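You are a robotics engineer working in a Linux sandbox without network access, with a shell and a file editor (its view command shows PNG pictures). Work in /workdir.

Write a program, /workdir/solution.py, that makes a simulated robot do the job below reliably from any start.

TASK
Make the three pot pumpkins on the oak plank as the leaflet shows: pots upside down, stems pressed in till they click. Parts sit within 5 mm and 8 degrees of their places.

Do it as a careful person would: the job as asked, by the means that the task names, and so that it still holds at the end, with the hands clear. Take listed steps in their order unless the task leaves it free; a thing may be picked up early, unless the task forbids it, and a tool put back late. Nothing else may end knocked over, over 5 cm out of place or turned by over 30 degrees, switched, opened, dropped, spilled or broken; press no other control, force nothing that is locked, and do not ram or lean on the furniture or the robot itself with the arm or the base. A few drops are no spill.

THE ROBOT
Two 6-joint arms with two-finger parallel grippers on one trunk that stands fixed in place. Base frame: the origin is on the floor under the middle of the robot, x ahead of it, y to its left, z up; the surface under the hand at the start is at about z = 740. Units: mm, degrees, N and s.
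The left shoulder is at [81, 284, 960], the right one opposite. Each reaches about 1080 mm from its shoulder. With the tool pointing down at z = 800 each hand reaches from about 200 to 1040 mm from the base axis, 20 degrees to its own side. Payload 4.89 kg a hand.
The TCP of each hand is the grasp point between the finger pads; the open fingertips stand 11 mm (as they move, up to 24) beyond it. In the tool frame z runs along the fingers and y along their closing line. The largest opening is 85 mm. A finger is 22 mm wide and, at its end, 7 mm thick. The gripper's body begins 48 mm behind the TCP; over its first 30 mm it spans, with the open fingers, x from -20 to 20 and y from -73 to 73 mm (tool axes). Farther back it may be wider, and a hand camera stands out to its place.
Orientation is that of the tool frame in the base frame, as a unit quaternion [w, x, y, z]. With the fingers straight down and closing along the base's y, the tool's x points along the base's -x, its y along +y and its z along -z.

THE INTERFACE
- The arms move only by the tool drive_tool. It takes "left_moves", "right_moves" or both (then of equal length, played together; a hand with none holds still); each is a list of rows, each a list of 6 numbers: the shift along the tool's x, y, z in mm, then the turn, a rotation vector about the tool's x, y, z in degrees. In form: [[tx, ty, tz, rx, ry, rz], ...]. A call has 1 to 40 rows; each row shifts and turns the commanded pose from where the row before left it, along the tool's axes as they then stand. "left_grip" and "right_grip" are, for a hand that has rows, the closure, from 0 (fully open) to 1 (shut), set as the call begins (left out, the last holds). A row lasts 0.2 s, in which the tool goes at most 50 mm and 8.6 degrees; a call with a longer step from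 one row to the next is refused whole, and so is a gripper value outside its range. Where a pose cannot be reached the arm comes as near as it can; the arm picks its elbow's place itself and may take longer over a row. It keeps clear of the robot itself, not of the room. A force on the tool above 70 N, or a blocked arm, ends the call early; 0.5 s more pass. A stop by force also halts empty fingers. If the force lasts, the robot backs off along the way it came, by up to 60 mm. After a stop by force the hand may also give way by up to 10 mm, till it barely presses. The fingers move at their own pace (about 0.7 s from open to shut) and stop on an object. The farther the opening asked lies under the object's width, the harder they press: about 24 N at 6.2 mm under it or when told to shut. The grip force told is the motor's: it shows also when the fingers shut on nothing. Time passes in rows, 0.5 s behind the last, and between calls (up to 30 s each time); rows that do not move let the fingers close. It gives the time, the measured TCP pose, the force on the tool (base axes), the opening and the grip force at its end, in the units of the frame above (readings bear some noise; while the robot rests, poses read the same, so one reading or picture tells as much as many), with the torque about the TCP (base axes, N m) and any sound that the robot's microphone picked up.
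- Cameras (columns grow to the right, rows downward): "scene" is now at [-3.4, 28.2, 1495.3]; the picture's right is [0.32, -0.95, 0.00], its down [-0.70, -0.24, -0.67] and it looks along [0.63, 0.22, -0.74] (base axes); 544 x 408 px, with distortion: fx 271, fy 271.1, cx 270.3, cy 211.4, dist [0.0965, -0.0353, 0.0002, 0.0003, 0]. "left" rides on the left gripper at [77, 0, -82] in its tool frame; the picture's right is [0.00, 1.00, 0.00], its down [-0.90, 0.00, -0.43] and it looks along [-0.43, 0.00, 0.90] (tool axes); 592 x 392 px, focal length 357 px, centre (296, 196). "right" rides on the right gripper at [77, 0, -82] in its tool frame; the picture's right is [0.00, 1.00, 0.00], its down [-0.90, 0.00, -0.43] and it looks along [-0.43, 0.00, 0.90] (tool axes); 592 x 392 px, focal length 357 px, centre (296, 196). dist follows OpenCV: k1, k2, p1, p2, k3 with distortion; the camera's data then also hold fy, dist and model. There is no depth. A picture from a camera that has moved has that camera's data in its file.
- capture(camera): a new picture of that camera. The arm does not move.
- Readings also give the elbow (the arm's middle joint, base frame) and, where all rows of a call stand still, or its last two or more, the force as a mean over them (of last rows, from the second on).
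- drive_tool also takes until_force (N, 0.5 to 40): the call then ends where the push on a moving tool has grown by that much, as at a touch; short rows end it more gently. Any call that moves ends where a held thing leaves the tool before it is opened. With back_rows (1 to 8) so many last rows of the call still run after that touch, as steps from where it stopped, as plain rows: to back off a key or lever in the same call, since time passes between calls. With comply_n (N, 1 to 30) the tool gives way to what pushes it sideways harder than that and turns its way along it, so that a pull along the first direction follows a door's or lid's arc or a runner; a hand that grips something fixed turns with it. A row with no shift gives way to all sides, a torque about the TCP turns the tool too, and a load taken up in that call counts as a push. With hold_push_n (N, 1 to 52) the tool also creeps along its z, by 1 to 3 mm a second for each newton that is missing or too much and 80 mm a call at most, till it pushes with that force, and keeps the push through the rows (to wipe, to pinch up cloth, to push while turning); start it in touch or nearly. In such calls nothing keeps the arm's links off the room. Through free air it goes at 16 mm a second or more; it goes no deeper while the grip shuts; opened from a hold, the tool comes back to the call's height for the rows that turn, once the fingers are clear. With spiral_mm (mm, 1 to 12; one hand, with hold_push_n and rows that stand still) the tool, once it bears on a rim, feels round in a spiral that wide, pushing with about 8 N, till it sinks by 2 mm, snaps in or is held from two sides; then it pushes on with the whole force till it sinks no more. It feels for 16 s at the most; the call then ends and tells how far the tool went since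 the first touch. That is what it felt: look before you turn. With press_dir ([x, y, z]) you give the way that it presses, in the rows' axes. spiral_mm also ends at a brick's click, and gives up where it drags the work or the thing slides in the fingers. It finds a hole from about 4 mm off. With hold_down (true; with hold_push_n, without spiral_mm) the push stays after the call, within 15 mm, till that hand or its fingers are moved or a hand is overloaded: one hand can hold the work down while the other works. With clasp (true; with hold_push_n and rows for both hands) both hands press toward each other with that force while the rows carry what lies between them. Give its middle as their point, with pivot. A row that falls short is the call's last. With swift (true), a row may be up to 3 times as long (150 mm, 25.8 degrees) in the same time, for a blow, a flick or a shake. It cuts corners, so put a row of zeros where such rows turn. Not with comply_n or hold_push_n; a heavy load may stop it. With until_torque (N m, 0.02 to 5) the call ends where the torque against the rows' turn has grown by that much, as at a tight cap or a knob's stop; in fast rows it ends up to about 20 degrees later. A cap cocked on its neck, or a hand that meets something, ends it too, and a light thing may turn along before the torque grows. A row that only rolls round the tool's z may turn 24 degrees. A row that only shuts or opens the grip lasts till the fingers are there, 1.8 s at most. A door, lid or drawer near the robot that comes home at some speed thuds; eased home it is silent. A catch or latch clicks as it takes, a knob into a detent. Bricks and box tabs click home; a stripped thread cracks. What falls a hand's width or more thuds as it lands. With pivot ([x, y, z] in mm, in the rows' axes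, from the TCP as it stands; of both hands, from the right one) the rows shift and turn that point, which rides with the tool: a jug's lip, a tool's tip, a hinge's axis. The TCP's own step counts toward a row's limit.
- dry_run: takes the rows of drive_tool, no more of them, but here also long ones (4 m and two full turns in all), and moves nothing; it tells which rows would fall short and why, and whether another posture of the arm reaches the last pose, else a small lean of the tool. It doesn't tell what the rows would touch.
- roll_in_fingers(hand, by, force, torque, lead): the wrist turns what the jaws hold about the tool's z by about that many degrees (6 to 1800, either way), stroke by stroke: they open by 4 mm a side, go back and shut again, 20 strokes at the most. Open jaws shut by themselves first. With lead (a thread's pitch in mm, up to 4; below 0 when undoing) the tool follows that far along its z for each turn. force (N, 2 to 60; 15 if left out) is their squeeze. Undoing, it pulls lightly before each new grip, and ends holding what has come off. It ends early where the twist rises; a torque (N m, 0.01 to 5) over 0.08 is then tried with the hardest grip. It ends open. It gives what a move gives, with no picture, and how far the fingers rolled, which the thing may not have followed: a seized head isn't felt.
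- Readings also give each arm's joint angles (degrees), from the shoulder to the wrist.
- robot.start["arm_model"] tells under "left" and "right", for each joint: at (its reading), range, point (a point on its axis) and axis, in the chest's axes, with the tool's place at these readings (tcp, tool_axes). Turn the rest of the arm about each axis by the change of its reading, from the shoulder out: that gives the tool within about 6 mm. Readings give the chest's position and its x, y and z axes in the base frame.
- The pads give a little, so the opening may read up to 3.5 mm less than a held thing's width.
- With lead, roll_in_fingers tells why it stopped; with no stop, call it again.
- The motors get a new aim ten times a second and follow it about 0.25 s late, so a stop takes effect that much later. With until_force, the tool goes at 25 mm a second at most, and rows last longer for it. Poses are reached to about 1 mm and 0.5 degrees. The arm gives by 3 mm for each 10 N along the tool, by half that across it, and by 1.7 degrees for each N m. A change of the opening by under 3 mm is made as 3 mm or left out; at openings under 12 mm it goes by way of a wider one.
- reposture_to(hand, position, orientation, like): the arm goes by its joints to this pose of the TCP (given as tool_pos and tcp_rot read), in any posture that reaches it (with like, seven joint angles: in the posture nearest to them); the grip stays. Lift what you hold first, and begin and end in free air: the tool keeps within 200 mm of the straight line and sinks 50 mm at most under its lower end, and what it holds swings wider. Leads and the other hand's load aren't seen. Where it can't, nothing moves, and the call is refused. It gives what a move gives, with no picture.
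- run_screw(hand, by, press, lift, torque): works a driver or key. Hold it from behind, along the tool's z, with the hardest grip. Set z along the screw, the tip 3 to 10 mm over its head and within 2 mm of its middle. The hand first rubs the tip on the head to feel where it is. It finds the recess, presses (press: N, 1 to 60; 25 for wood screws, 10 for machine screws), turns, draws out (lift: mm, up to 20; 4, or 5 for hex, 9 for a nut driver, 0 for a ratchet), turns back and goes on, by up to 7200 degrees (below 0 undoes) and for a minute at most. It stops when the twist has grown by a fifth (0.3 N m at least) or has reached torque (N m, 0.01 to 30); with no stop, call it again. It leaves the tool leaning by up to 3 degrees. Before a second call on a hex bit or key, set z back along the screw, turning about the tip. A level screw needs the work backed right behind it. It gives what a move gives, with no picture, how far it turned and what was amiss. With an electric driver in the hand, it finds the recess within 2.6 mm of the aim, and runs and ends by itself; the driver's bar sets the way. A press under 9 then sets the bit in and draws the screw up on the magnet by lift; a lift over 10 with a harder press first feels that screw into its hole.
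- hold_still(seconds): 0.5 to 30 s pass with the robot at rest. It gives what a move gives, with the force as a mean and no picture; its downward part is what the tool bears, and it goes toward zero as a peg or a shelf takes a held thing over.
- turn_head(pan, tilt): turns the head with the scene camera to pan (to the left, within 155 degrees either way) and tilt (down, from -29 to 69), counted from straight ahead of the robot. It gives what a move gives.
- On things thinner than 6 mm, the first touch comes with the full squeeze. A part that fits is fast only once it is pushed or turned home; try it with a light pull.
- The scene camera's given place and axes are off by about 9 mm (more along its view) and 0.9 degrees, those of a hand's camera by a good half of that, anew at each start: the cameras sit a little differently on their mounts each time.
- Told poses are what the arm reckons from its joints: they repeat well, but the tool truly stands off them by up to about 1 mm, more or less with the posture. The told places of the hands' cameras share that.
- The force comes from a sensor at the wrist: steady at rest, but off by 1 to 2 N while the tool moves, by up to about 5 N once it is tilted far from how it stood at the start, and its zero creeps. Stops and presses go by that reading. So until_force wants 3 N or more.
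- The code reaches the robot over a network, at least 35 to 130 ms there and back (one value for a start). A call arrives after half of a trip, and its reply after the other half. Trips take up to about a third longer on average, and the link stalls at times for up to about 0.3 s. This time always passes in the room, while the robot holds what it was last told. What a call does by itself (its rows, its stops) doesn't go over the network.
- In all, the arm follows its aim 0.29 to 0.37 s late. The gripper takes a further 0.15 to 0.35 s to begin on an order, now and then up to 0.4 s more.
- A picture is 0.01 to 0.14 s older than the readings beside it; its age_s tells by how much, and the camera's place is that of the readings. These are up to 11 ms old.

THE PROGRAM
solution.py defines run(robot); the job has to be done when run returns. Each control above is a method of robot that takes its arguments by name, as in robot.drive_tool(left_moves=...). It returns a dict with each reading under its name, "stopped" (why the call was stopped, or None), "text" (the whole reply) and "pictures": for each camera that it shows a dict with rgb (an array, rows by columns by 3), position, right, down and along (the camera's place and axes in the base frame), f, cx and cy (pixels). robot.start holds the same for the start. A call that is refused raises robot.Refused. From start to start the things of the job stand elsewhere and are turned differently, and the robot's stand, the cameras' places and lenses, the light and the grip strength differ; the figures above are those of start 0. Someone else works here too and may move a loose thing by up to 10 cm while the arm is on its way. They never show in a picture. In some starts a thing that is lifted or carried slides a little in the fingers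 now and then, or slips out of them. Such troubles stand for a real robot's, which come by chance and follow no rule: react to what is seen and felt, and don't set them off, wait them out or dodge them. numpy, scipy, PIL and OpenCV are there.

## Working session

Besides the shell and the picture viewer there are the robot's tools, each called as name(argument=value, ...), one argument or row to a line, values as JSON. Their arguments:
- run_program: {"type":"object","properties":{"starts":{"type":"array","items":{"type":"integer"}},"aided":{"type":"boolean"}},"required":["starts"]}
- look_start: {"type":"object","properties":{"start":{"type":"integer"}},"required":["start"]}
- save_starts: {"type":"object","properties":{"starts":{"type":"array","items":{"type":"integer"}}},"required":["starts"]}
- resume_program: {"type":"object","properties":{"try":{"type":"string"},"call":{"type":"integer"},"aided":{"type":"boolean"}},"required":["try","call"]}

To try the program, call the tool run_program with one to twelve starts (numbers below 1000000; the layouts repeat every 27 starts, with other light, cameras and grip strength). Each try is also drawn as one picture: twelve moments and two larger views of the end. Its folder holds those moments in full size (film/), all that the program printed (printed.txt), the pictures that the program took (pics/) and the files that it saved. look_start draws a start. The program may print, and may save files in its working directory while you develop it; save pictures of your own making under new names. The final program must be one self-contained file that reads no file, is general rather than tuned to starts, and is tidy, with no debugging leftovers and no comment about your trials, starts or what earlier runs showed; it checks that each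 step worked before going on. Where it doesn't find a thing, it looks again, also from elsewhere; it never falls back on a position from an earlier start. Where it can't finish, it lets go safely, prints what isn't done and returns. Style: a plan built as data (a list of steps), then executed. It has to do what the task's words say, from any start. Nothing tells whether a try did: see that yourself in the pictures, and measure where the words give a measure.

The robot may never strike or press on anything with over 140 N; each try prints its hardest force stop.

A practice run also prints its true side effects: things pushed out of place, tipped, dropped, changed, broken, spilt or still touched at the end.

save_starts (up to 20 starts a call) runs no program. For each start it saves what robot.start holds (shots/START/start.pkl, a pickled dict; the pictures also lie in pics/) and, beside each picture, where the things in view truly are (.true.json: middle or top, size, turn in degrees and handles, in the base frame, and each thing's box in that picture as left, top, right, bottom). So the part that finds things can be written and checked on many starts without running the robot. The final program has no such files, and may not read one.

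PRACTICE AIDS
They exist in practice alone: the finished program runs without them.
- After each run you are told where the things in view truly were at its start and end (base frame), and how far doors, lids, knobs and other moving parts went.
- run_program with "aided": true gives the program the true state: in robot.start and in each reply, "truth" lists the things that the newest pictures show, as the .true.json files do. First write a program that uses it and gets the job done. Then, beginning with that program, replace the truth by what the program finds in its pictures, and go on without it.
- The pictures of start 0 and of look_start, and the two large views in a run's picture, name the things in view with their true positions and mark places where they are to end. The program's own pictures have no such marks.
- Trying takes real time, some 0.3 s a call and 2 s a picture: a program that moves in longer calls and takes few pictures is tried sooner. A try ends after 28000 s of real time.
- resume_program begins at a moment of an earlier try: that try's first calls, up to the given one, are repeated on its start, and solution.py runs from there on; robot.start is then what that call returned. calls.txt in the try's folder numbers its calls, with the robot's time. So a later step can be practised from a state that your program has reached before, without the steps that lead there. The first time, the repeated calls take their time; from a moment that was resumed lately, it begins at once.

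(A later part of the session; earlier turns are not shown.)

View /workdir/pics/a.png

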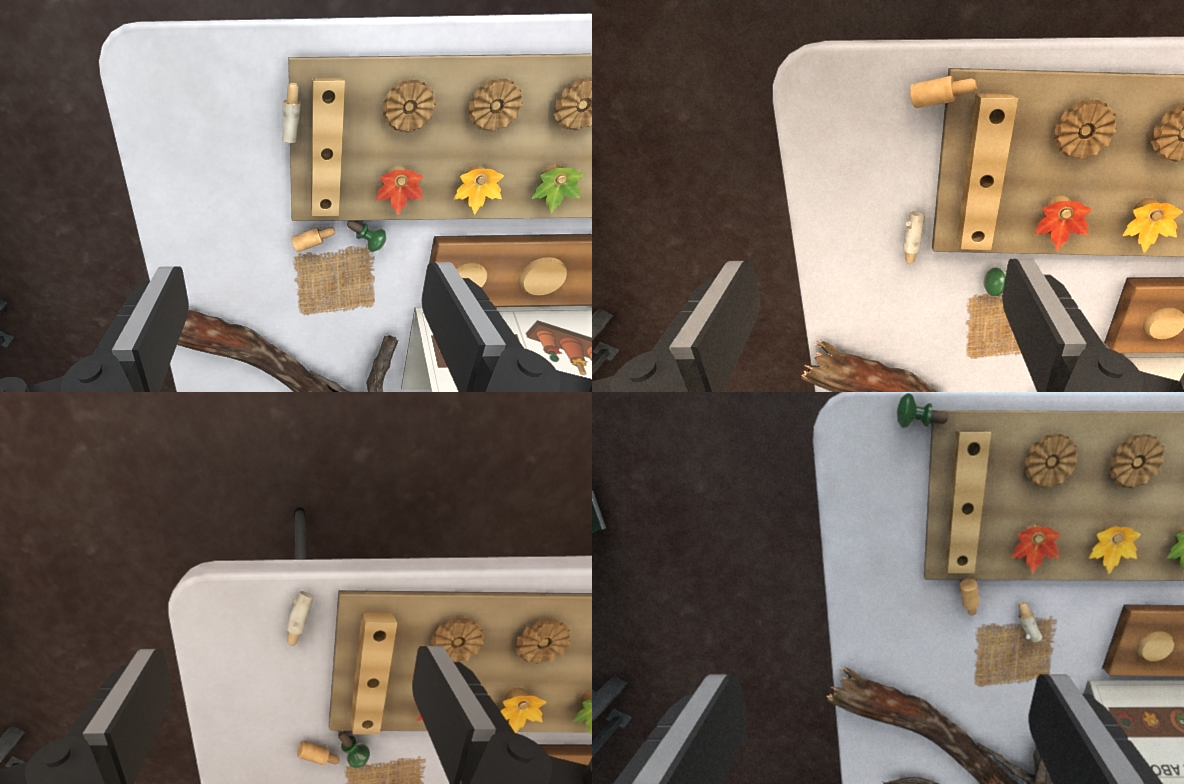

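View /workdir/pics/b.png

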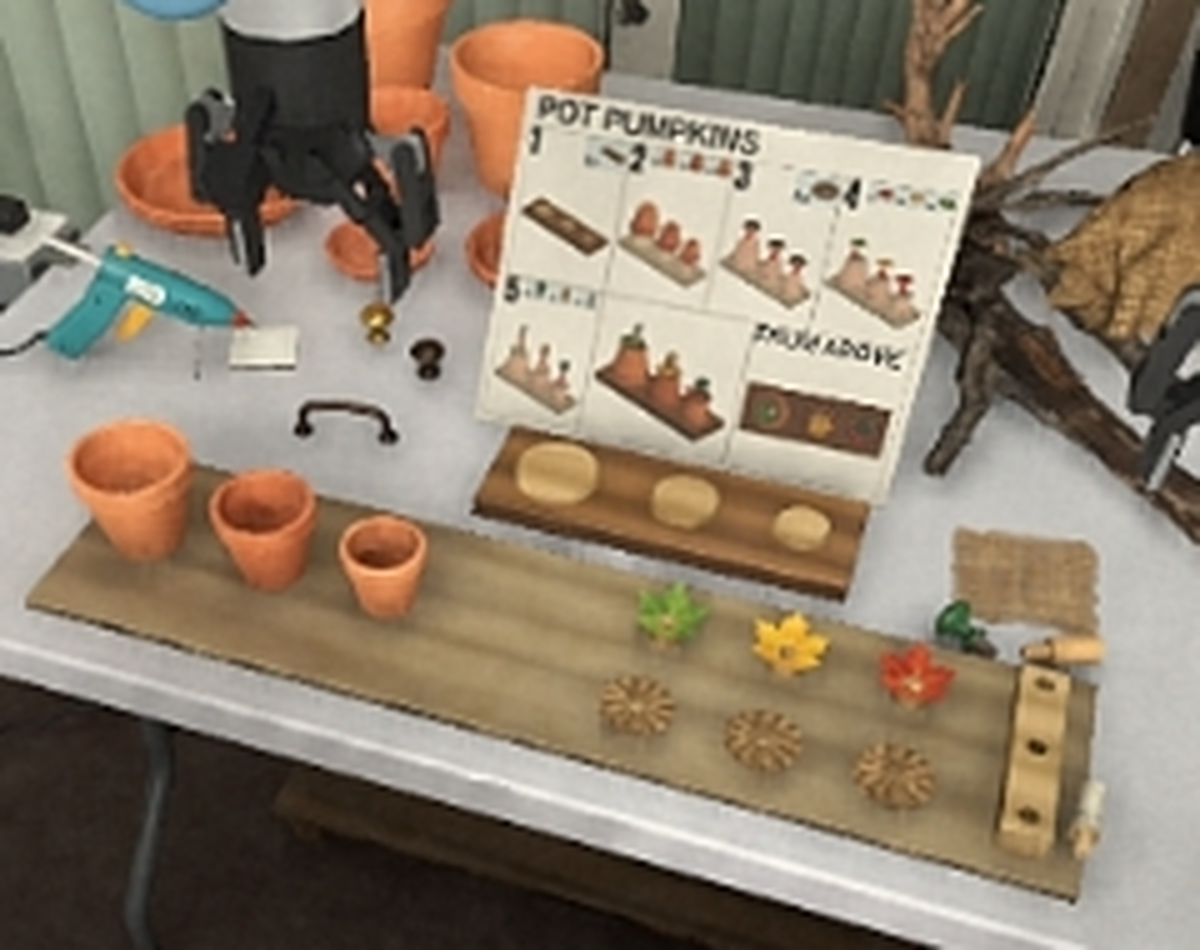

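```bash
mkdir -p /workdir/dev; cd /workdir; cat > dev/base0.py <<'E'
import numpy as np, cv2, time, pickle
from scipy.spatial.transform import Rotation as Rot
def rot(ax,deg):
    ax=np.array(ax,float); return Rot.from_rotvec(ax/np.linalg.norm(ax)*np.radians(deg)).as_matrix()
X,Y,Z=np.eye(3)
DOWN=np.diag([-1.,1,-1])
def q2R(q): return Rot.from_quat([q[1],q[2],q[3],q[0]]).as_matrix()
def R2q(R):
    q=Rot.from_matrix(R).as_quat(); return [float(q[3]),float(q[0]),float(q[1]),float(q[2])]
def rows_between(p0,R0,p1,R1,step=45,ang=8,n=None):
    rv=Rot.from_matrix(R0.T@R1).as_rotvec()
    n=n or max(1,int(np.ceil(max(np.linalg.norm(p1-p0)/step,np.degrees(np.linalg.norm(rv))/ang))))
    rows=[]
    for i in range(n):
        R=R0@Rot.from_rotvec(rv*i/n).as_matrix()
        rows.append([*map(float,R.T@(p1-p0)/n),*map(float,np.degrees(rv)/n)])
    return rows
class B:
    def __init__(s,robot): s.r=robot; s.o=robot.start; s.n=0
    def pose(s,h): return np.array(s.o[h+'_tool_pos'],float),q2R(s.o[h+'_tcp_rot'])
    def go(s,h,p,R,grip=None,step=45,ang=8,**k):
        p0,R0=s.pose(h); rows=rows_between(p0,R0,np.array(p,float),R,step,ang)
        for i in range(0,len(rows),40):
            a={h+'_moves':rows[i:i+40]}
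            if grip is not None: a[h+'_grip']=grip
            t=time.time()
            s.o=s.r.drive_tool(**a,**k)
            print('go',h,np.round(p),'->',s.o[h+'_tool_pos'],s.o['stopped'],s.o[h+'_joint angles'],'F',s.o[h+'_contact_force'],'gap',s.o[h+'_finger_gap'],s.o[h+'_grasp_force'],list(s.o.get('pictures',{})),round(time.time()-t,2),s.o['clock'])
            if s.o['stopped']: break
        return s.o
    def cap(s,c,name=None):
        o=s.r.capture(camera=c); s.n+=1
        pickle.dump(o,open(f'{name or "cap%02d"%s.n}.pkl','wb'))
        return o
E
cat > dev/e1.py <<'E'
def run(robot):
    b=B(robot)
    o=b.go('left',[760,200,1020],rot(Y,-35)@DOWN)
    print(o['text']); print(o.keys())
    o=b.cap('left'); print(o['text']); print(o.keys())
    for y,z in [(290,1020),(195,1020),(100,1020),(100,920),(195,920),(290,920)]:
        b.go('left',[860 if z>1000 else 840,y,z],rot(Y,-40)@DOWN); b.cap('left')
    b.go('left',[760,200,1000],DOWN)
    b.go('left',[720,146,850],DOWN); b.cap('left')
    b.go('left',[625,146,850],DOWN); b.cap('left')
    b.go('left',[625,146,950],DOWN)
    b.go('left',[674,456,900],DOWN); b.cap('left')
    b.go('left',[600,456,1000],DOWN)
    b.go('right',[780,-100,850],DOWN); b.cap('right')
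    b.go('right',[630,-140,850],DOWN); b.cap('right')
    b.go('right',[600,-140,900],DOWN)
    b.go('right',[590,0,810],rot(Y,-40)@DOWN); b.cap('right')
E
cat dev/base0.py dev/e1.py > solution.py
```

```text
(no output)
```

run_program(
  starts=[0],
  aided=true,
)

```text
start 0: the program ran to its end; ended at 27 s after 30 calls; force stops 0; side effects: none; picture: runs/004_start0/film.png
truly, at the start (base frame, mm): oak display plank middle [848.0, 180.0, 752.0], turned -90.0 degrees; large pumpkin pot middle [674.0, 566.0, 790.0], turned -90.0 degrees; burlap collar middle [625.0, 146.0, 761.0], turned -90.0 degrees; green maple leaf middle [721.0, 146.0, 766.0], turned -90.0 degrees; middle pumpkin pot middle [674.0, 456.0, 784.0], turned -90.0 degrees; burlap collar middle [625.0, 56.0, 761.0], turned -90.0 degrees; yellow maple leaf middle [721.0, 56.0, 766.0], turned -90.0 degrees; little pumpkin pot middle [673.0, 359.0, 778.0], turned -90.0 degrees; burlap collar middle [624.0, -34.0, 761.0], turned -90.0 degrees; red maple leaf middle [721.0, -34.0, 766.0], turned -90.0 degrees; birch twig stem middle [629.0, -156.0, 758.0], turned 60.0 degrees; cork stem middle [788.0, -131.0, 751.0], turned -157.0 degrees; green knob stem middle [782.0, -67.0, 752.0], turned -84.0 degrees; pumpkin parts board middle [672.0, 231.0, 755.0], turned -90.0 degrees; cabinet handle middle [855.0, 475.0, 758.0], turned -78.0 degrees; burlap square middle [867.0, -102.0, 741.0], its own corners [[805.0, -52.0, 740.0], [820.0, -161.0, 740.0], [928.0, -150.0, 741.0], [914.0, -42.0, 741.0]], 100% lying open
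truly, at the end (base frame, mm): oak display plank middle [848.0, 180.0, 752.0], turned -90.0 degrees; large pumpkin pot middle [674.0, 566.0, 790.0], turned -90.0 degrees; burlap collar middle [625.0, 146.0, 761.0], turned -90.0 degrees; green maple leaf middle [721.0, 146.0, 766.0], turned -90.0 degrees; middle pumpkin pot middle [674.0, 456.0, 784.0], turned -90.0 degrees; burlap collar middle [625.0, 56.0, 761.0], turned -90.0 degrees; yellow maple leaf middle [721.0, 56.0, 766.0], turned -90.0 degrees; little pumpkin pot middle [673.0, 359.0, 778.0], turned -90.0 degrees; burlap collar middle [624.0, -34.0, 761.0], turned -90.0 degrees; red maple leaf middle [721.0, -34.0, 766.0], turned -90.0 degrees; birch twig stem middle [629.0, -156.0, 758.0], turned 60.0 degrees; cork stem middle [788.0, -131.0, 751.0], turned -157.0 degrees; green knob stem middle [782.0, -67.0, 752.0], turned -84.0 degrees; pumpkin parts board middle [672.0, 231.0, 755.0], turned -90.0 degrees; burlap square middle [867.0, -102.0, 741.0], its own corners [[805.0, -52.0, 740.0], [820.0, -161.0, 740.0], [928.0, -150.0, 741.0], [914.0, -42.0, 741.0]], 100% lying open; cabinet handle middle [855.0, 475.0, 758.0], turned -78.0 degrees
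e', 'right_joint angles', 'right_elbow', "left joints allow a turn about the tool's z of", 'chest position', 'chest axes', 'head pan, tilt', 'truth', 'pictures'])
taken
dict_keys(['stopped', 'text', 'taken', 'truth', 'pictures'])
go left [ 860  290 1020] -> [859.6, 290.2, 1019.7] None [-0.4, 31.1, 0.0, 86.6, 157.7, 89.8, -0.3] F [-1.3, 0.6, 1.9] gap 85.2 0.1 [] 1.34 3.2
go left [ 860  195 1020] -> [860.7, 195.2, 1020.4] None [7.9, 34.3, 0.0, 81.3, 155.4, 95.3, 6.1] F [-1.0, 0.8, 1.5] gap 85.2 0.1 [] 1.37 4.6
go left [ 860  100 1020] -> [860.0, 100.1, 1019.9] None [15.7, 38.8, 0.0, 73.5, 151.2, 100.2, 12.2] F [-1.0, 0.3, 1.7] gap 85.2 0.1 [] 1.78 6.0
go left [840 100 920] -> [840.0, 99.1, 920.1] None [16.1, 43.3, 0.0, 82.3, 164.7, 100.0, 12.7] F [-1.1, 0.8, 2.1] gap 85.2 0.0 [] 1.18 7.4
go left [840 195 920] -> [839.9, 195.2, 920.4] None [8.2, 39.2, 0.0, 89.9, 168.9, 95.3, 6.2] F [-1.0, 0.1, 2.0] gap 85.2 0.1 [] 1.39 8.8
go left [840 290 920] -> [840.7, 290.3, 919.7] None [-0.4, 36.8, 0.0, 94.8, 171.6, 89.8, -0.3] F [-0.8, -0.2, 1.9] gap 85.2 0.1 [] 1.55 10.2
go left [ 760  200 1000] -> [760.6, 199.8, 1000.5] None [6.9, 33.9, 0.0, 66.4, 100.1, 89.9, 6.9] F [0.4, 0.3, 0.4] gap 85.2 0.1 [] 1.57 12.2
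go left [720 146 850] -> [719.2, 146.8, 849.8] None [11.7, 38.5, 0.0, 82.3, 120.7, 90.1, 11.8] F [0.1, -0.1, 0.3] gap 85.2 0.0 [] 1.92 13.8
go left [625 146 850] -> [625.2, 146.1, 849.8] None [13.6, 28.8, 0.0, 99.2, 128.0, 90.1, 13.6] F [0.1, -0.1, 0.3] gap 85.2 0.2 [] 1.55 15.2
go left [625 146 950] -> [624.9, 145.9, 950.3] None [13.6, 21.6, 0.0, 92.9, 114.7, 90.1, 13.2] F [0.0, 0.0, 0.2] gap 85.2 0.0 [] 1.43 16.6
go left [674 456 900] -> [673.4, 456.3, 898.7] None [-16.1, 23.3, 0.0, 98.9, 122.1, 89.7, -16.1] F [-0.1, -0.3, 0.3] gap 85.2 0.1 [] 2.21 18.9
go left [ 600  456 1000] -> [600.1, 456.1, 999.9] None [-18.3, 7.8, 0.0, 103.1, 110.9, 89.8, -18.2] F [0.2, -0.1, -0.2] gap 85.2 0.0 [] 1.07 20.4
go right [ 780 -100  850] -> [779.8, -99.6, 849.5] None [14.2, 48.0, 0.0, 64.9, 112.7, 90.0, 14.2] F [0.0, 0.3, 0.0] gap 85.2 0.0 [] 1.6 22.3
go right [ 630 -140  850] -> [629.6, -140.2, 849.4] None [14.0, 29.4, 0.0, 98.2, 127.8, 90.0, 14.0] F [0.5, 0.3, -0.2] gap 85.2 0.1 [] 1.38 24.1
go right [ 600 -140  900] -> [600.1, -139.9, 900.0] None [14.7, 22.5, 0.0, 100.0, 122.5, 90.0, 14.7] F [0.4, -0.7, -0.4] gap 85.2 0.0 [] 1.17 25.3
go right [590   0 810] -> [589.9, -0.0, 810.6] None [34.6, 40.5, 0.0, 110.6, 185.4, 111.7, 28.0] F [0.6, -0.7, 1.2] gap 85.2 0.1 [] 1.73 27.1
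```

```bash
cd /workdir; ls runs/004_start0 runs/004_start0/*/ | head -80; head -30 runs/004_start0/printed.txt | cut -c1-600; head -5 runs/004_start0/calls.txt | cut -c1-300
```

```text
runs/004_start0:
calls.txt
cap01.pkl
cap02.pkl
cap03.pkl
cap04.pkl
cap05.pkl
cap06.pkl
cap07.pkl
cap08.pkl
cap09.pkl
cap10.pkl
cap11.pkl
cap12.pkl
cap13.pkl
film
film.png
pics
printed.txt
solution.py

runs/004_start0/film/:
00_0s.png
01_0s.png
02_6s.png
03_6s.png
04_12s.png
05_12s.png
06_19s.png
07_19s.png
08_24s.png
09_24s.png
10_27s.png
11_27s.png

runs/004_start0/pics/:
000_left.json
000_left.png
000_right.json
000_right.png
000_scene.json
000_scene.png
002_left.json
002_left.png
004_left.json
004_left.png
006_left.json
006_left.png
009_left.json
009_left.png
011_left.json
011_left.png
013_left.json
013_left.png
015_left.json
015_left.png
019_left.json
019_left.png
021_left.json
021_left.png
025_left.json
025_left.png
028_right.json
028_right.png
031_right.json
031_right.png
034_right.json
034_right.png
go left [ 760  200 1020] -> [759.8, 200.2, 1020.5] None [8.5, 22.5, 0.0, 96.5, 153.5, 94.7, 6.9] F [-0.7, 1.0, 1.5] gap 85.2 0.1 [] 2.01 1.8
clock: 1.8
left_tool_pos: [759.8, 200.2, 1020.5]
left_tcp_rot: [0.299, 0.001, 0.954, 0.0]
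left_contact_force: [-0.7, 1.0, 1.5]
left_wrist_torque: [-0.1, -0.04, 0.01]
left_finger_gap: 85.2
left_grasp_force: 0.1
left_joint angles: [8.5, 22.5, 0.0, 96.5, 153.5, 94.7, 6.9]
left_elbow: [220.1, 389.0, 1352.9]
right_tool_pos: [628.3, -149.8, 1044.7]
right_tcp_rot: [0.0, 0.0, 1.0, 0.0]
right_contact_force: [0.1, -0.4, 0.2]
right_wrist_torque: [0.04, -0.01, 0.02]
right_finger_gap: 85.2
right_grasp_force: 0.1
right_joint angles: [13.2, 17.9, 0.0, 83.5, 101.4, 90.0, 13.2]
right_elbow: [186.1, -382.9, 1364.0]
left joints allow a turn about the tool's z of: [180.0, -160.0]
chest position: [-0.0, -0.1, 959.9]
chest axes: [[1.0, -0.0001, 0.0], [0.0001, 1.0, 0.0001], [0.0, -0.0001, 1.0]]
head pan, tilt: [18.8, 48.0]
dict_keys(['stopped', 'text', 'clock', 'left_tool_pos', 'left_tcp_rot', 'left_contact_force', 'left_wrist_torque', 'left_finger_gap', 'left_grasp_force', 'left_joint angles', 'left_elbow', 'right_tool_pos', 'right_tcp_rot', 'right_contact_force', 'right_wrist_torque', 'right_finger_gap', 'right_grasp_force', 'right_joint angles', 'right_elbow', "left joints allow a turn about the tool's z of", 'chest position', 'chest axes', 'head pan, tilt', 'truth', 'pictures'])
taken
dict_keys(['stopped', 'text', 'taken', 'truth', 'pictures'])
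go left [ 860  290 1020] -> [859.6, 290.2, 1019.7] None [-0.4, 31.1, 0.0, 86.6, 157.7, 89.8, -0.3] F [-1.3, 0.6, 1.9] gap 85.2 0.1 [] 1.34 3.2
go left [ 860  195 1020] -> [860.7, 195.2, 1020.4] None [7.9, 34.3, 0.0, 81.3, 155.4, 95.3, 6.1] F [-1.0, 0.8, 1.5] gap 85.2 0.1 [] 1.37 4.6
go left [ 860  100 1020] -> [860.0, 100.1, 1019.9] None [15.7, 38.8, 0.0, 73.5, 151.2, 100.2, 12.2] F [-1.0, 0.3, 1.7] gap 85.2 0.1 [] 1.78 6.0
go left [840 100 920] -> [840.0, 99.1, 920.1] None [16.1, 43.3, 0.0, 82.3, 164.7, 100.0, 12.7] F [-1.1, 0.8, 2.1] gap 85.2 0.0 [] 1.18 7.4
go left [840 195 920] -> [839.9, 195.2, 920.4] None [8.2, 39.2, 0.0, 89.9, 168.9, 95.3, 6.2] F [-1.0, 0.1, 2.0] gap 85.2 0.1 [] 1.39 8.8
1 1.8 s drive_tool
2 1.8 s capture
3 3.2 s drive_tool
4 3.2 s capture
5 4.6 s drive_tool
```

View /workdir/runs/004_start0/film.png

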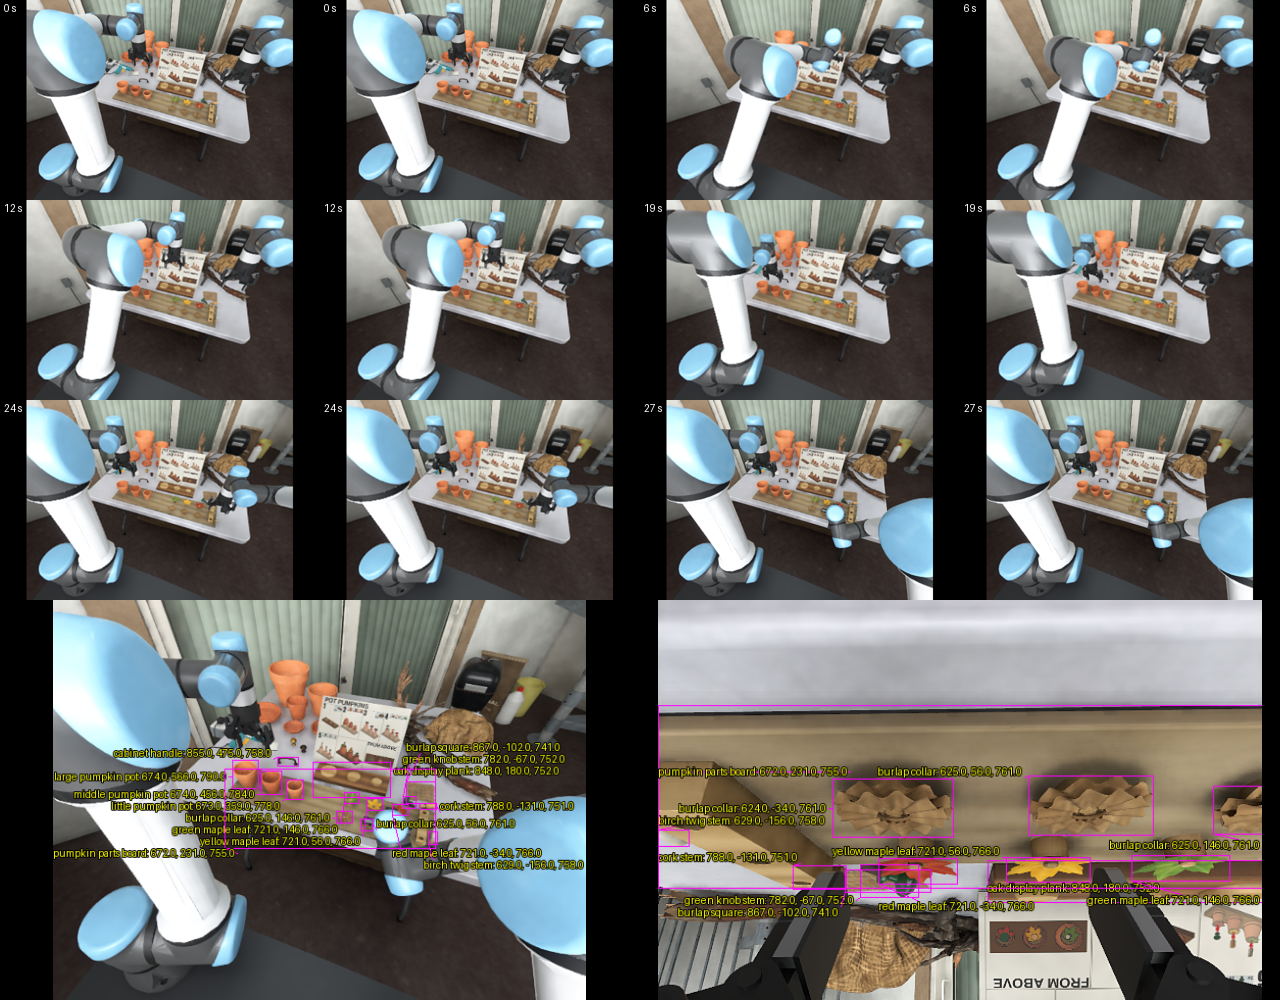

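```bash
cd /workdir; cat > dev/mont.py <<'E'
import sys,pickle
from PIL import Image, ImageDraw
import numpy as np
def load(f):
    if f.endswith('.pkl'):
        o=pickle.load(open(f,'rb')); return Image.fromarray(list(o['pictures'].values())[0]['rgb'])
    return Image.open(f).convert('RGB')
def mont(files,out,cols=2,scale=1,flip=False):
    ims=[load(f) for f in files]
    if flip: ims=[m.rotate(180) for m in ims]
    ims=[m.resize((int(m.width*scale),int(m.height*scale)),Image.LANCZOS) for m in ims]
    w=max(m.width for m in ims);h=max(m.height for m in ims)
    W=Image.new('RGB',(w*cols,h*((len(ims)+cols-1)//cols)))
    for i,m in enumerate(ims):
        ImageDraw.Draw(m).text((3,3),files[i].split('/')[-1],fill=(255,255,0))
        W.paste(m,((i%cols)*w,(i//cols)*h))
    W.save(out)
if __name__=='__main__':
    mont(sys.argv[5:],sys.argv[1],int(sys.argv[2]),float(sys.argv[3]),sys.argv[4]=='f')
E
python3 dev/mont.py pics/a.png 2 1.5 f runs/004_start0/cap0[1-4].pkl; python3 dev/mont.py pics/b.png 2 1.5 f runs/004_start0/cap0[5-7].pkl runs/004_start0/cap13.pkl;  python3 dev/mont.py pics/c.png 2 1.5 f runs/004_start0/cap0[89].pkl runs/004_start0/cap1[012].pkl
```

```text
(no output)
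```

View /workdir/pics/a.png

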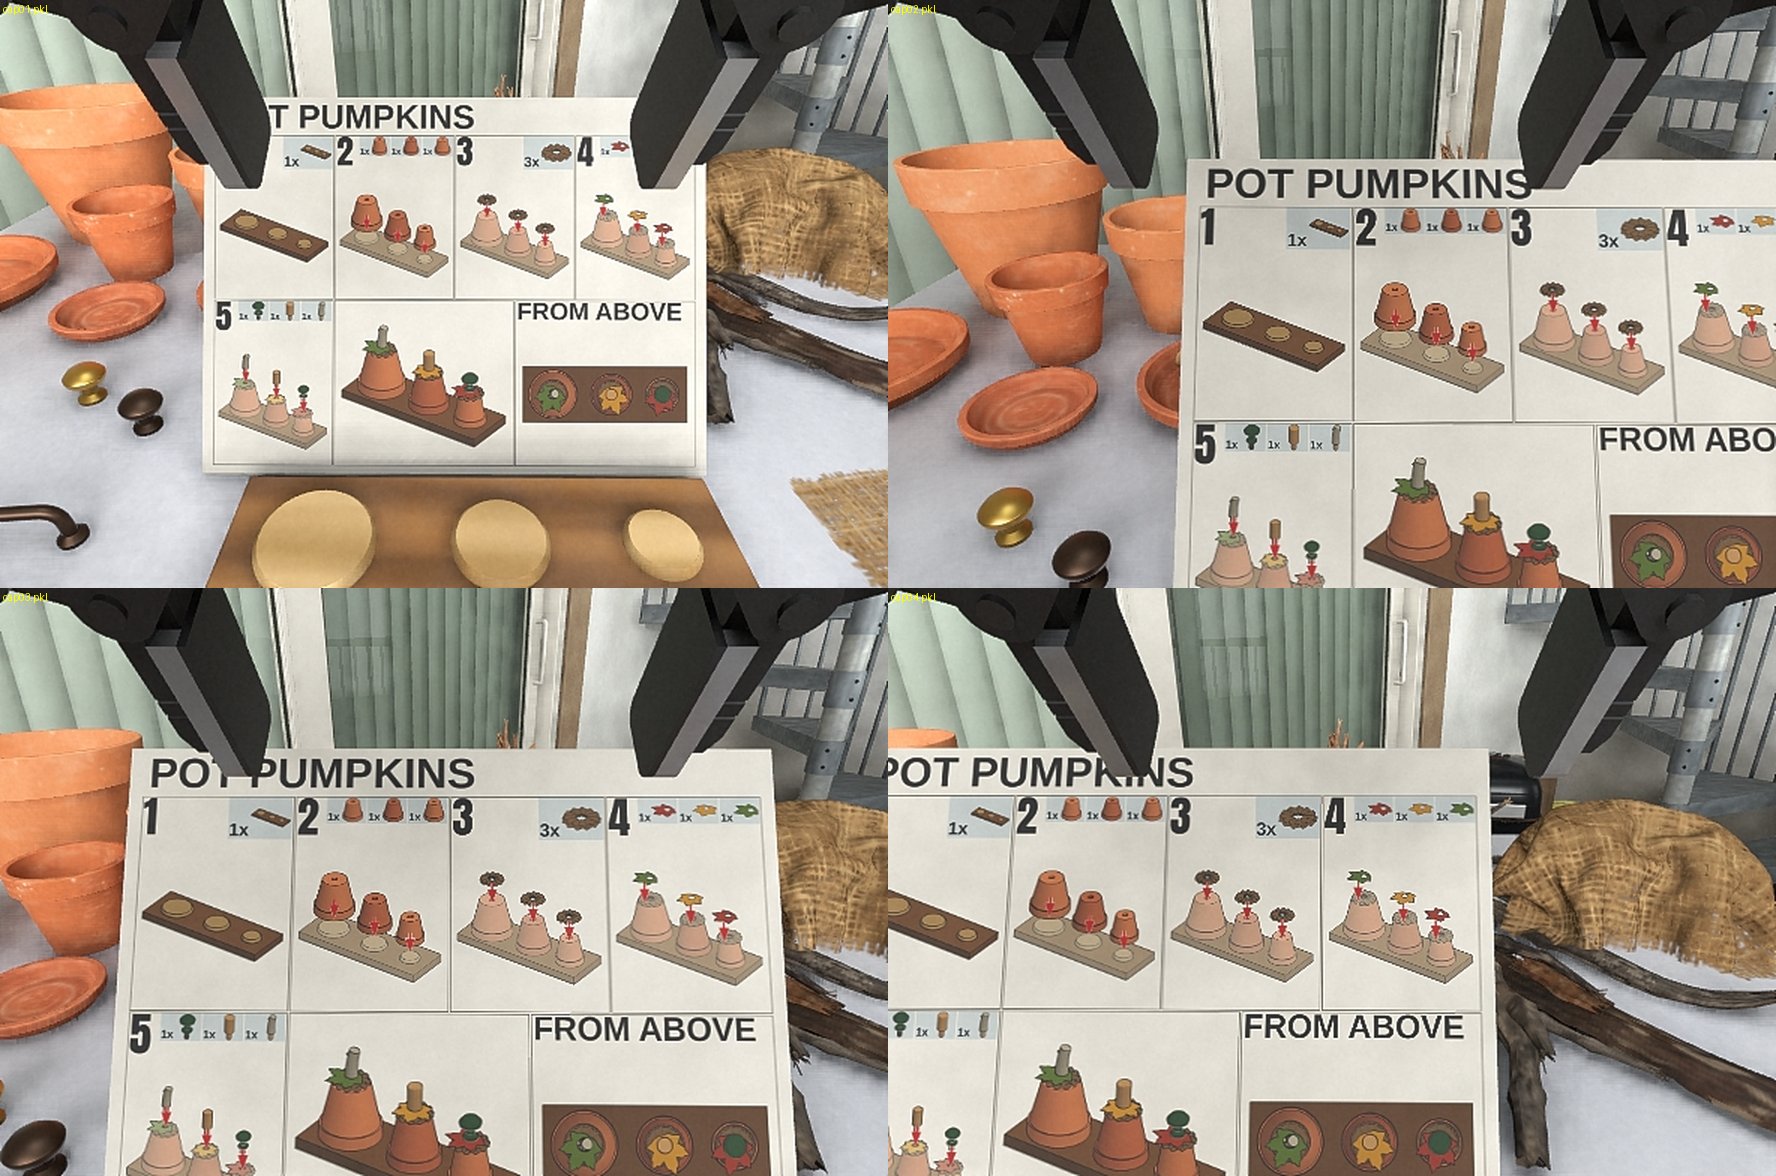

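View /workdir/pics/b.png

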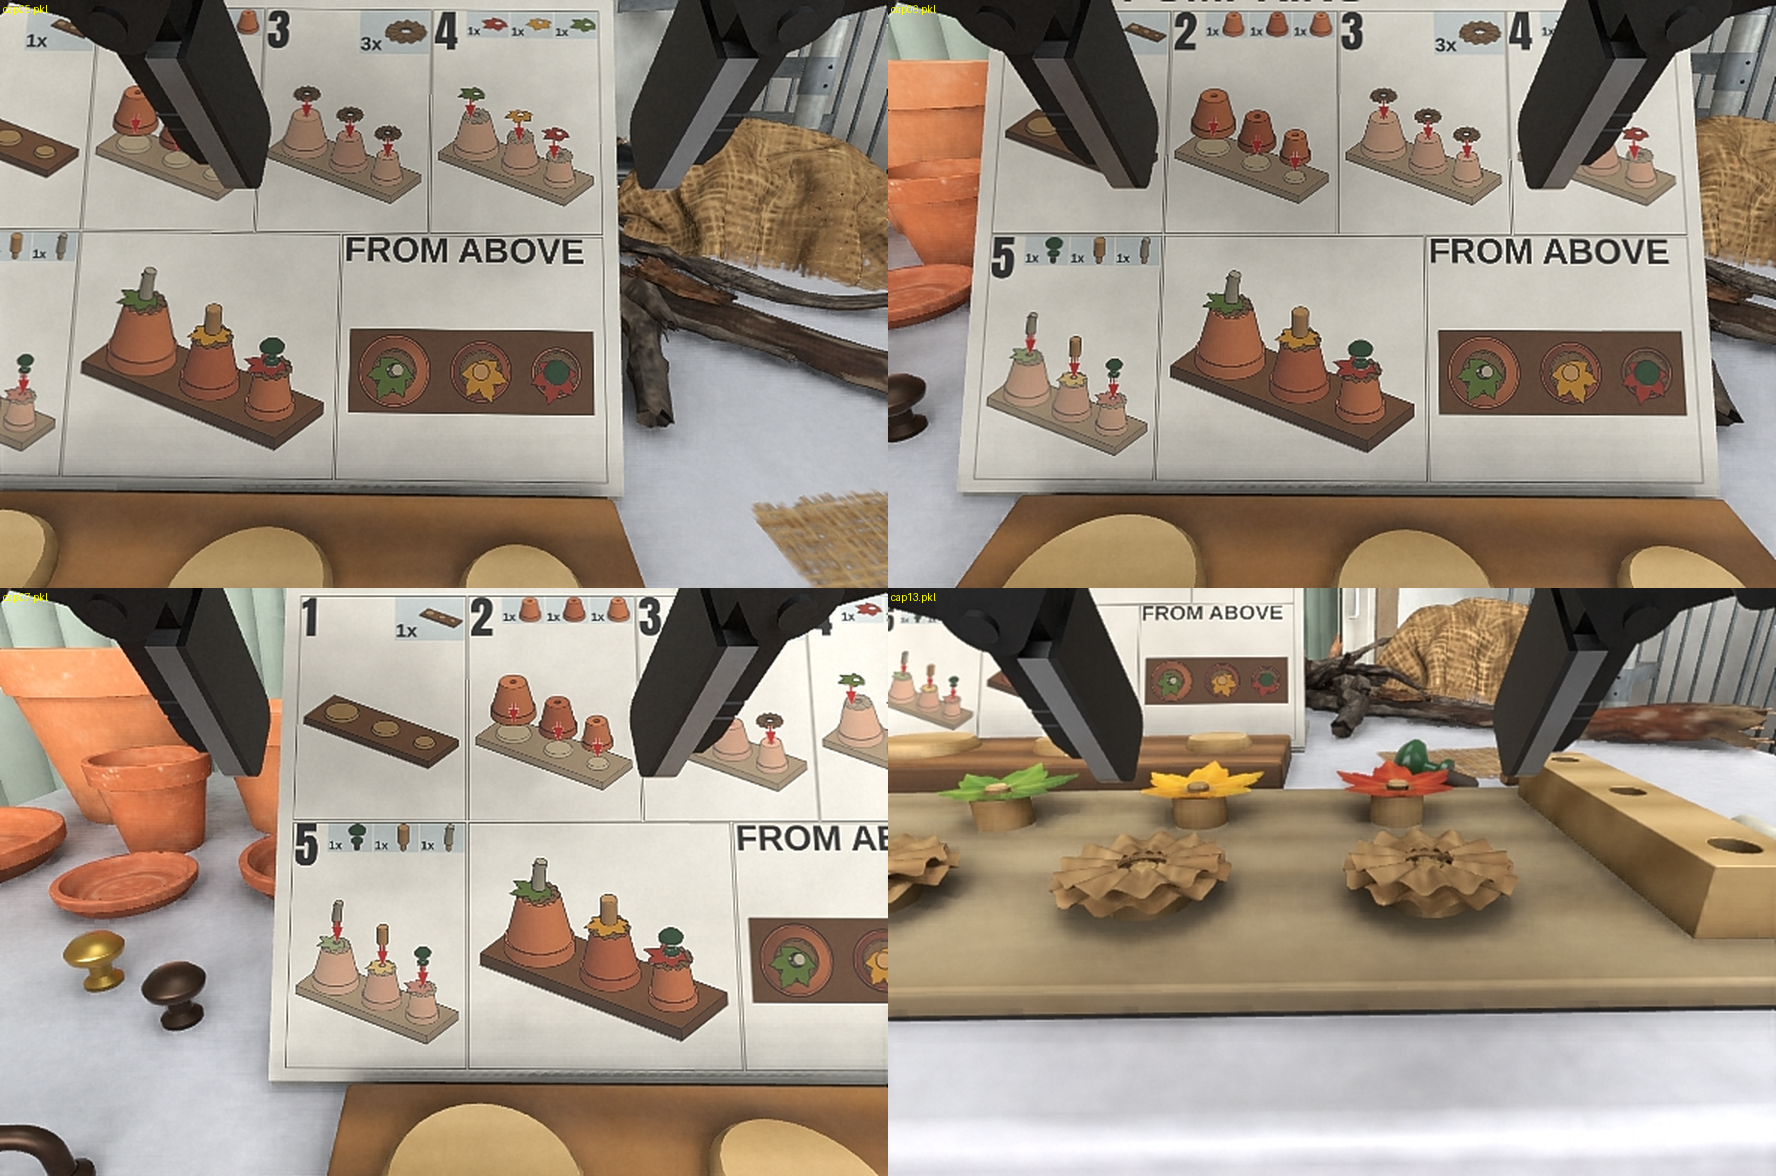

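View /workdir/pics/c.png

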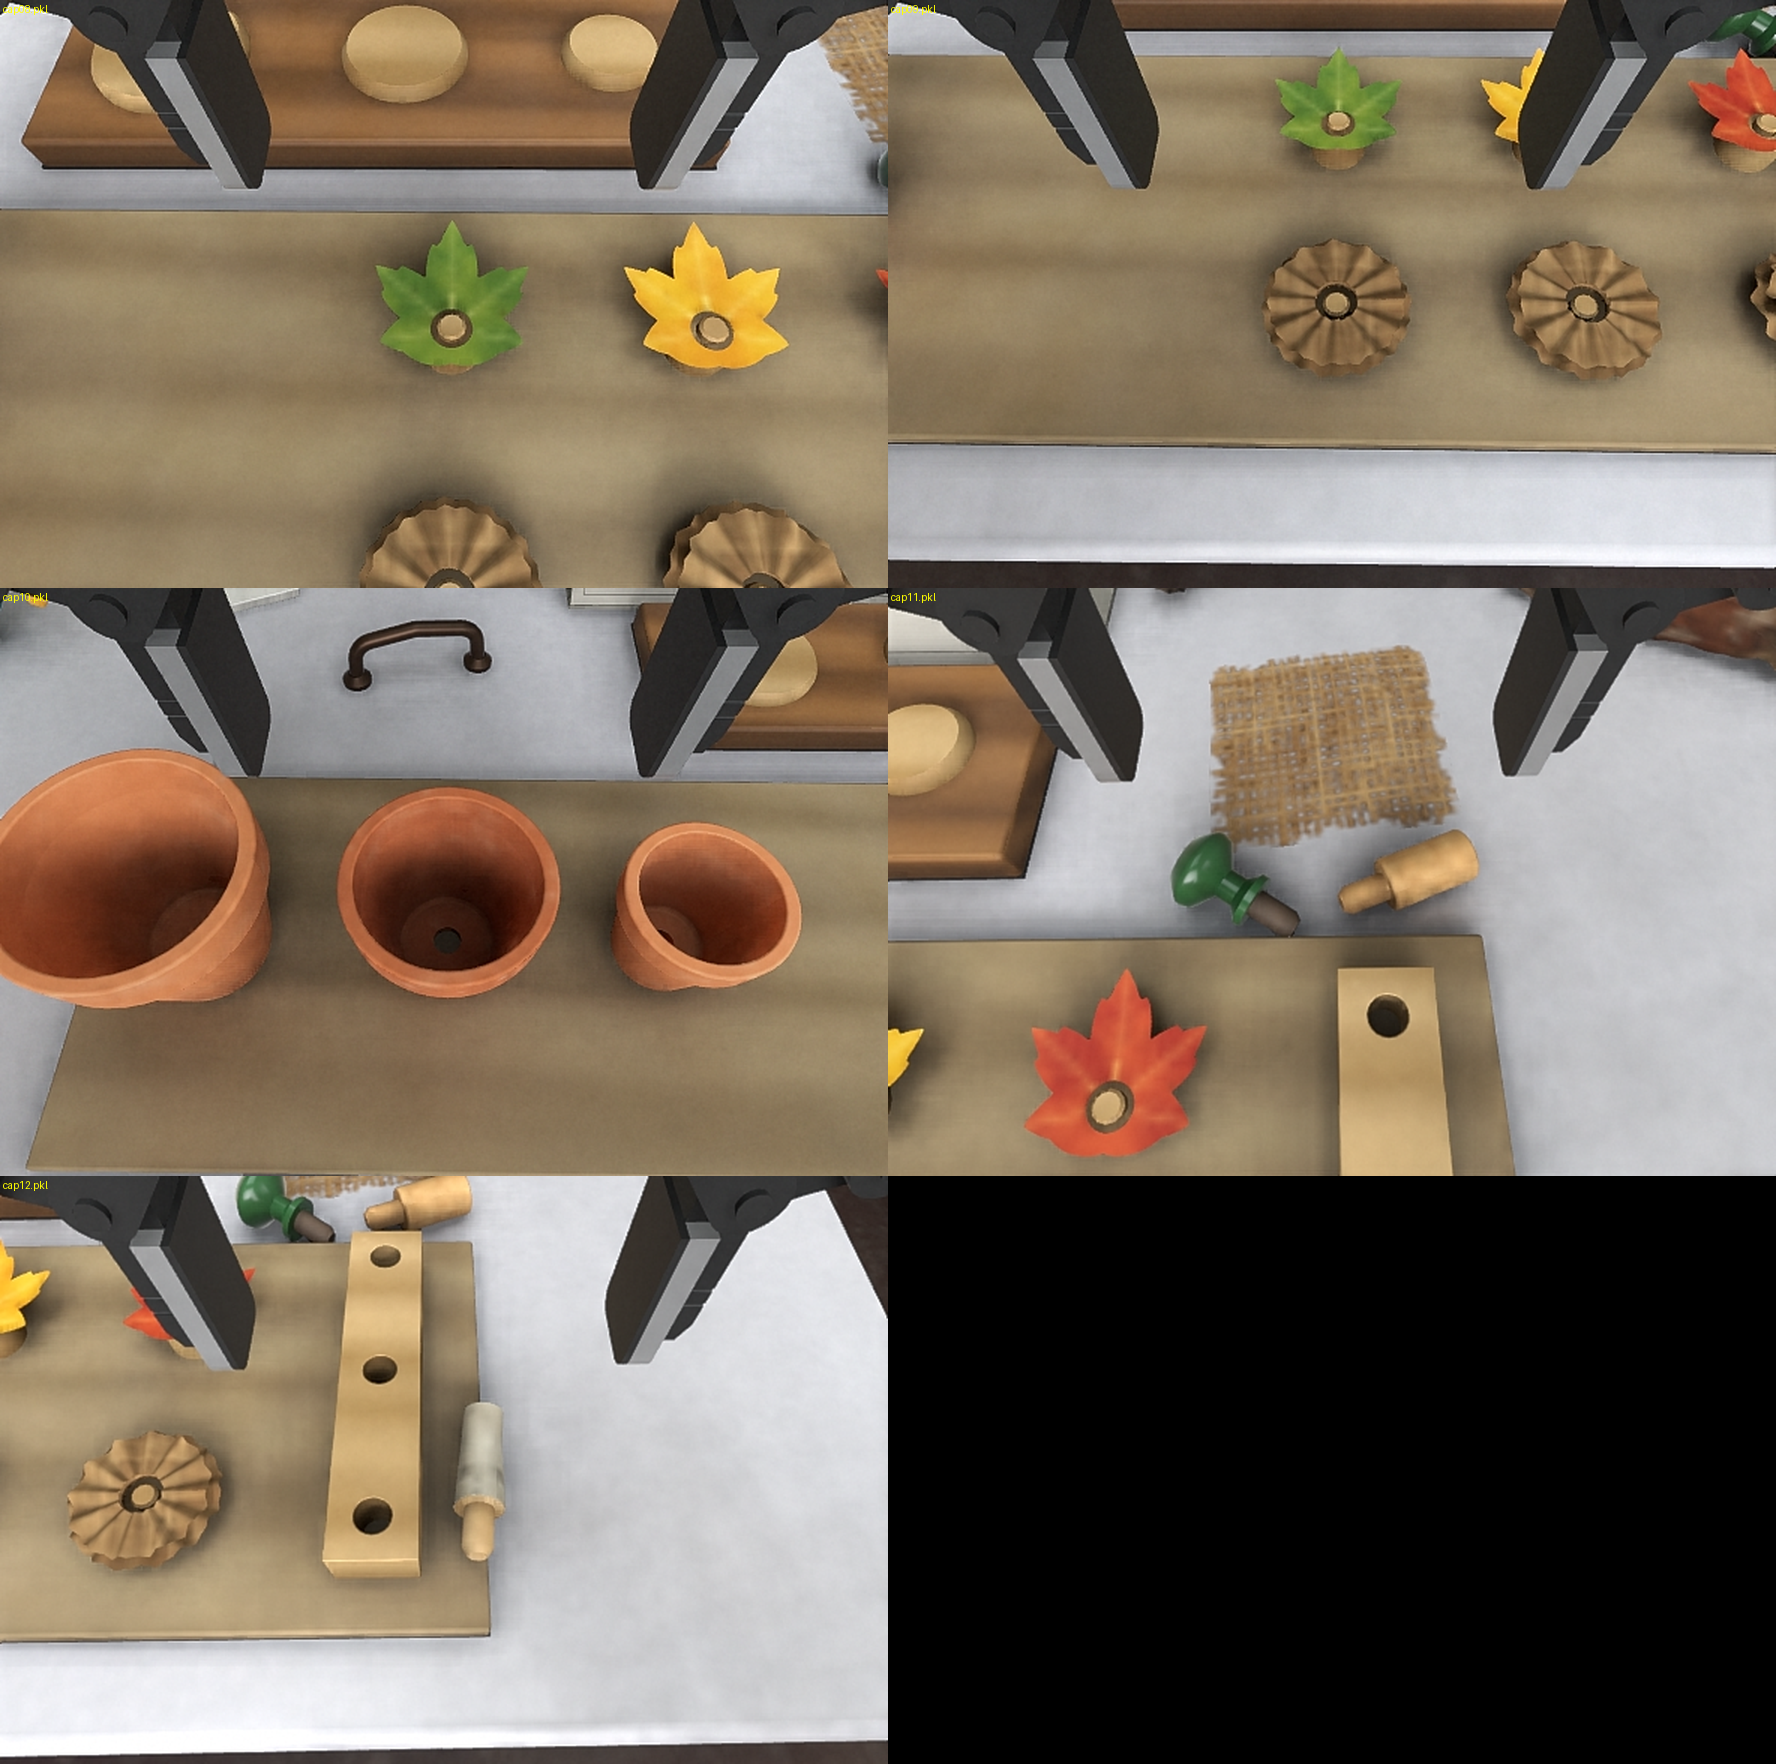

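```bash
cd /workdir; cat > dev/leaf_all.py <<'E'
import pickle,json,numpy as np,cv2
from PIL import Image
def proj(p,P):
    d=P-p['position']; x=d@p['right'];y=d@p['down'];z=d@p['along']
    x,y=x/z,y/z
    if 'dist' in p:
        k=p['dist']; r2=x*x+y*y; s=1+k[0]*r2+k[1]*r2*r2
        x,y=x*s+2*k[2]*x*y+k[3]*(r2+2*x*x),y*s+k[2]*(r2+2*y*y)+2*k[3]*x*y
    return p['cx']+p['f']*x,p['cy']+p.get('fy',p['f'])*y
T=[]
for s in range(27):
    d=pickle.load(open(f'shots/{s}/start.pkl','rb'));p=d['pictures']['scene']
    pl=[t for t in json.load(open(f'shots/{s}/pics/000_scene.true.json'))['things'] if 'plank' in t['name']][0]['centre']
    u,v=np.meshgrid(np.linspace(220,-200,290),np.linspace(260,-120,260))
    P=np.stack([pl[0]+65+v*np.sin(np.radians(20)),pl[1]+u,740+v*np.cos(np.radians(20))],-1)
    x,y=proj(p,P); T.append(cv2.remap(p['rgb'],x.astype('f'),y.astype('f'),cv2.INTER_CUBIC))
T+= [T[0]*0]*3
Image.fromarray(np.vstack([np.hstack(T[i*6:i*6+6]) for i in range(5)])).save('pics/a.png')
E
python3 dev/leaf_all.py
cat > dev/e1.py <<'E'
def run(robot):
    b=B(robot)
    R=rot(Y,-45)@DOWN
    b.go('left',[800,200,950],R)
    for x,y,z in [(900,80,860),(915,80,850),(915,105,850),(915,55,850),(915,130,850),(915,190,850),(915,230,850),(915,310,850)]:
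        b.go('left',[x,y,z],R,until_force=5); b.cap('left')
    b.go('left',[900,200,960],R)
    for x,y,z in [(950,240,950),(950,150,950),(950,60,950)]:
        b.go('left',[x,y,z],R,until_force=5); b.cap('left')
E
cat dev/base0.py dev/e1.py > solution.py
```

```text
(no output)
```

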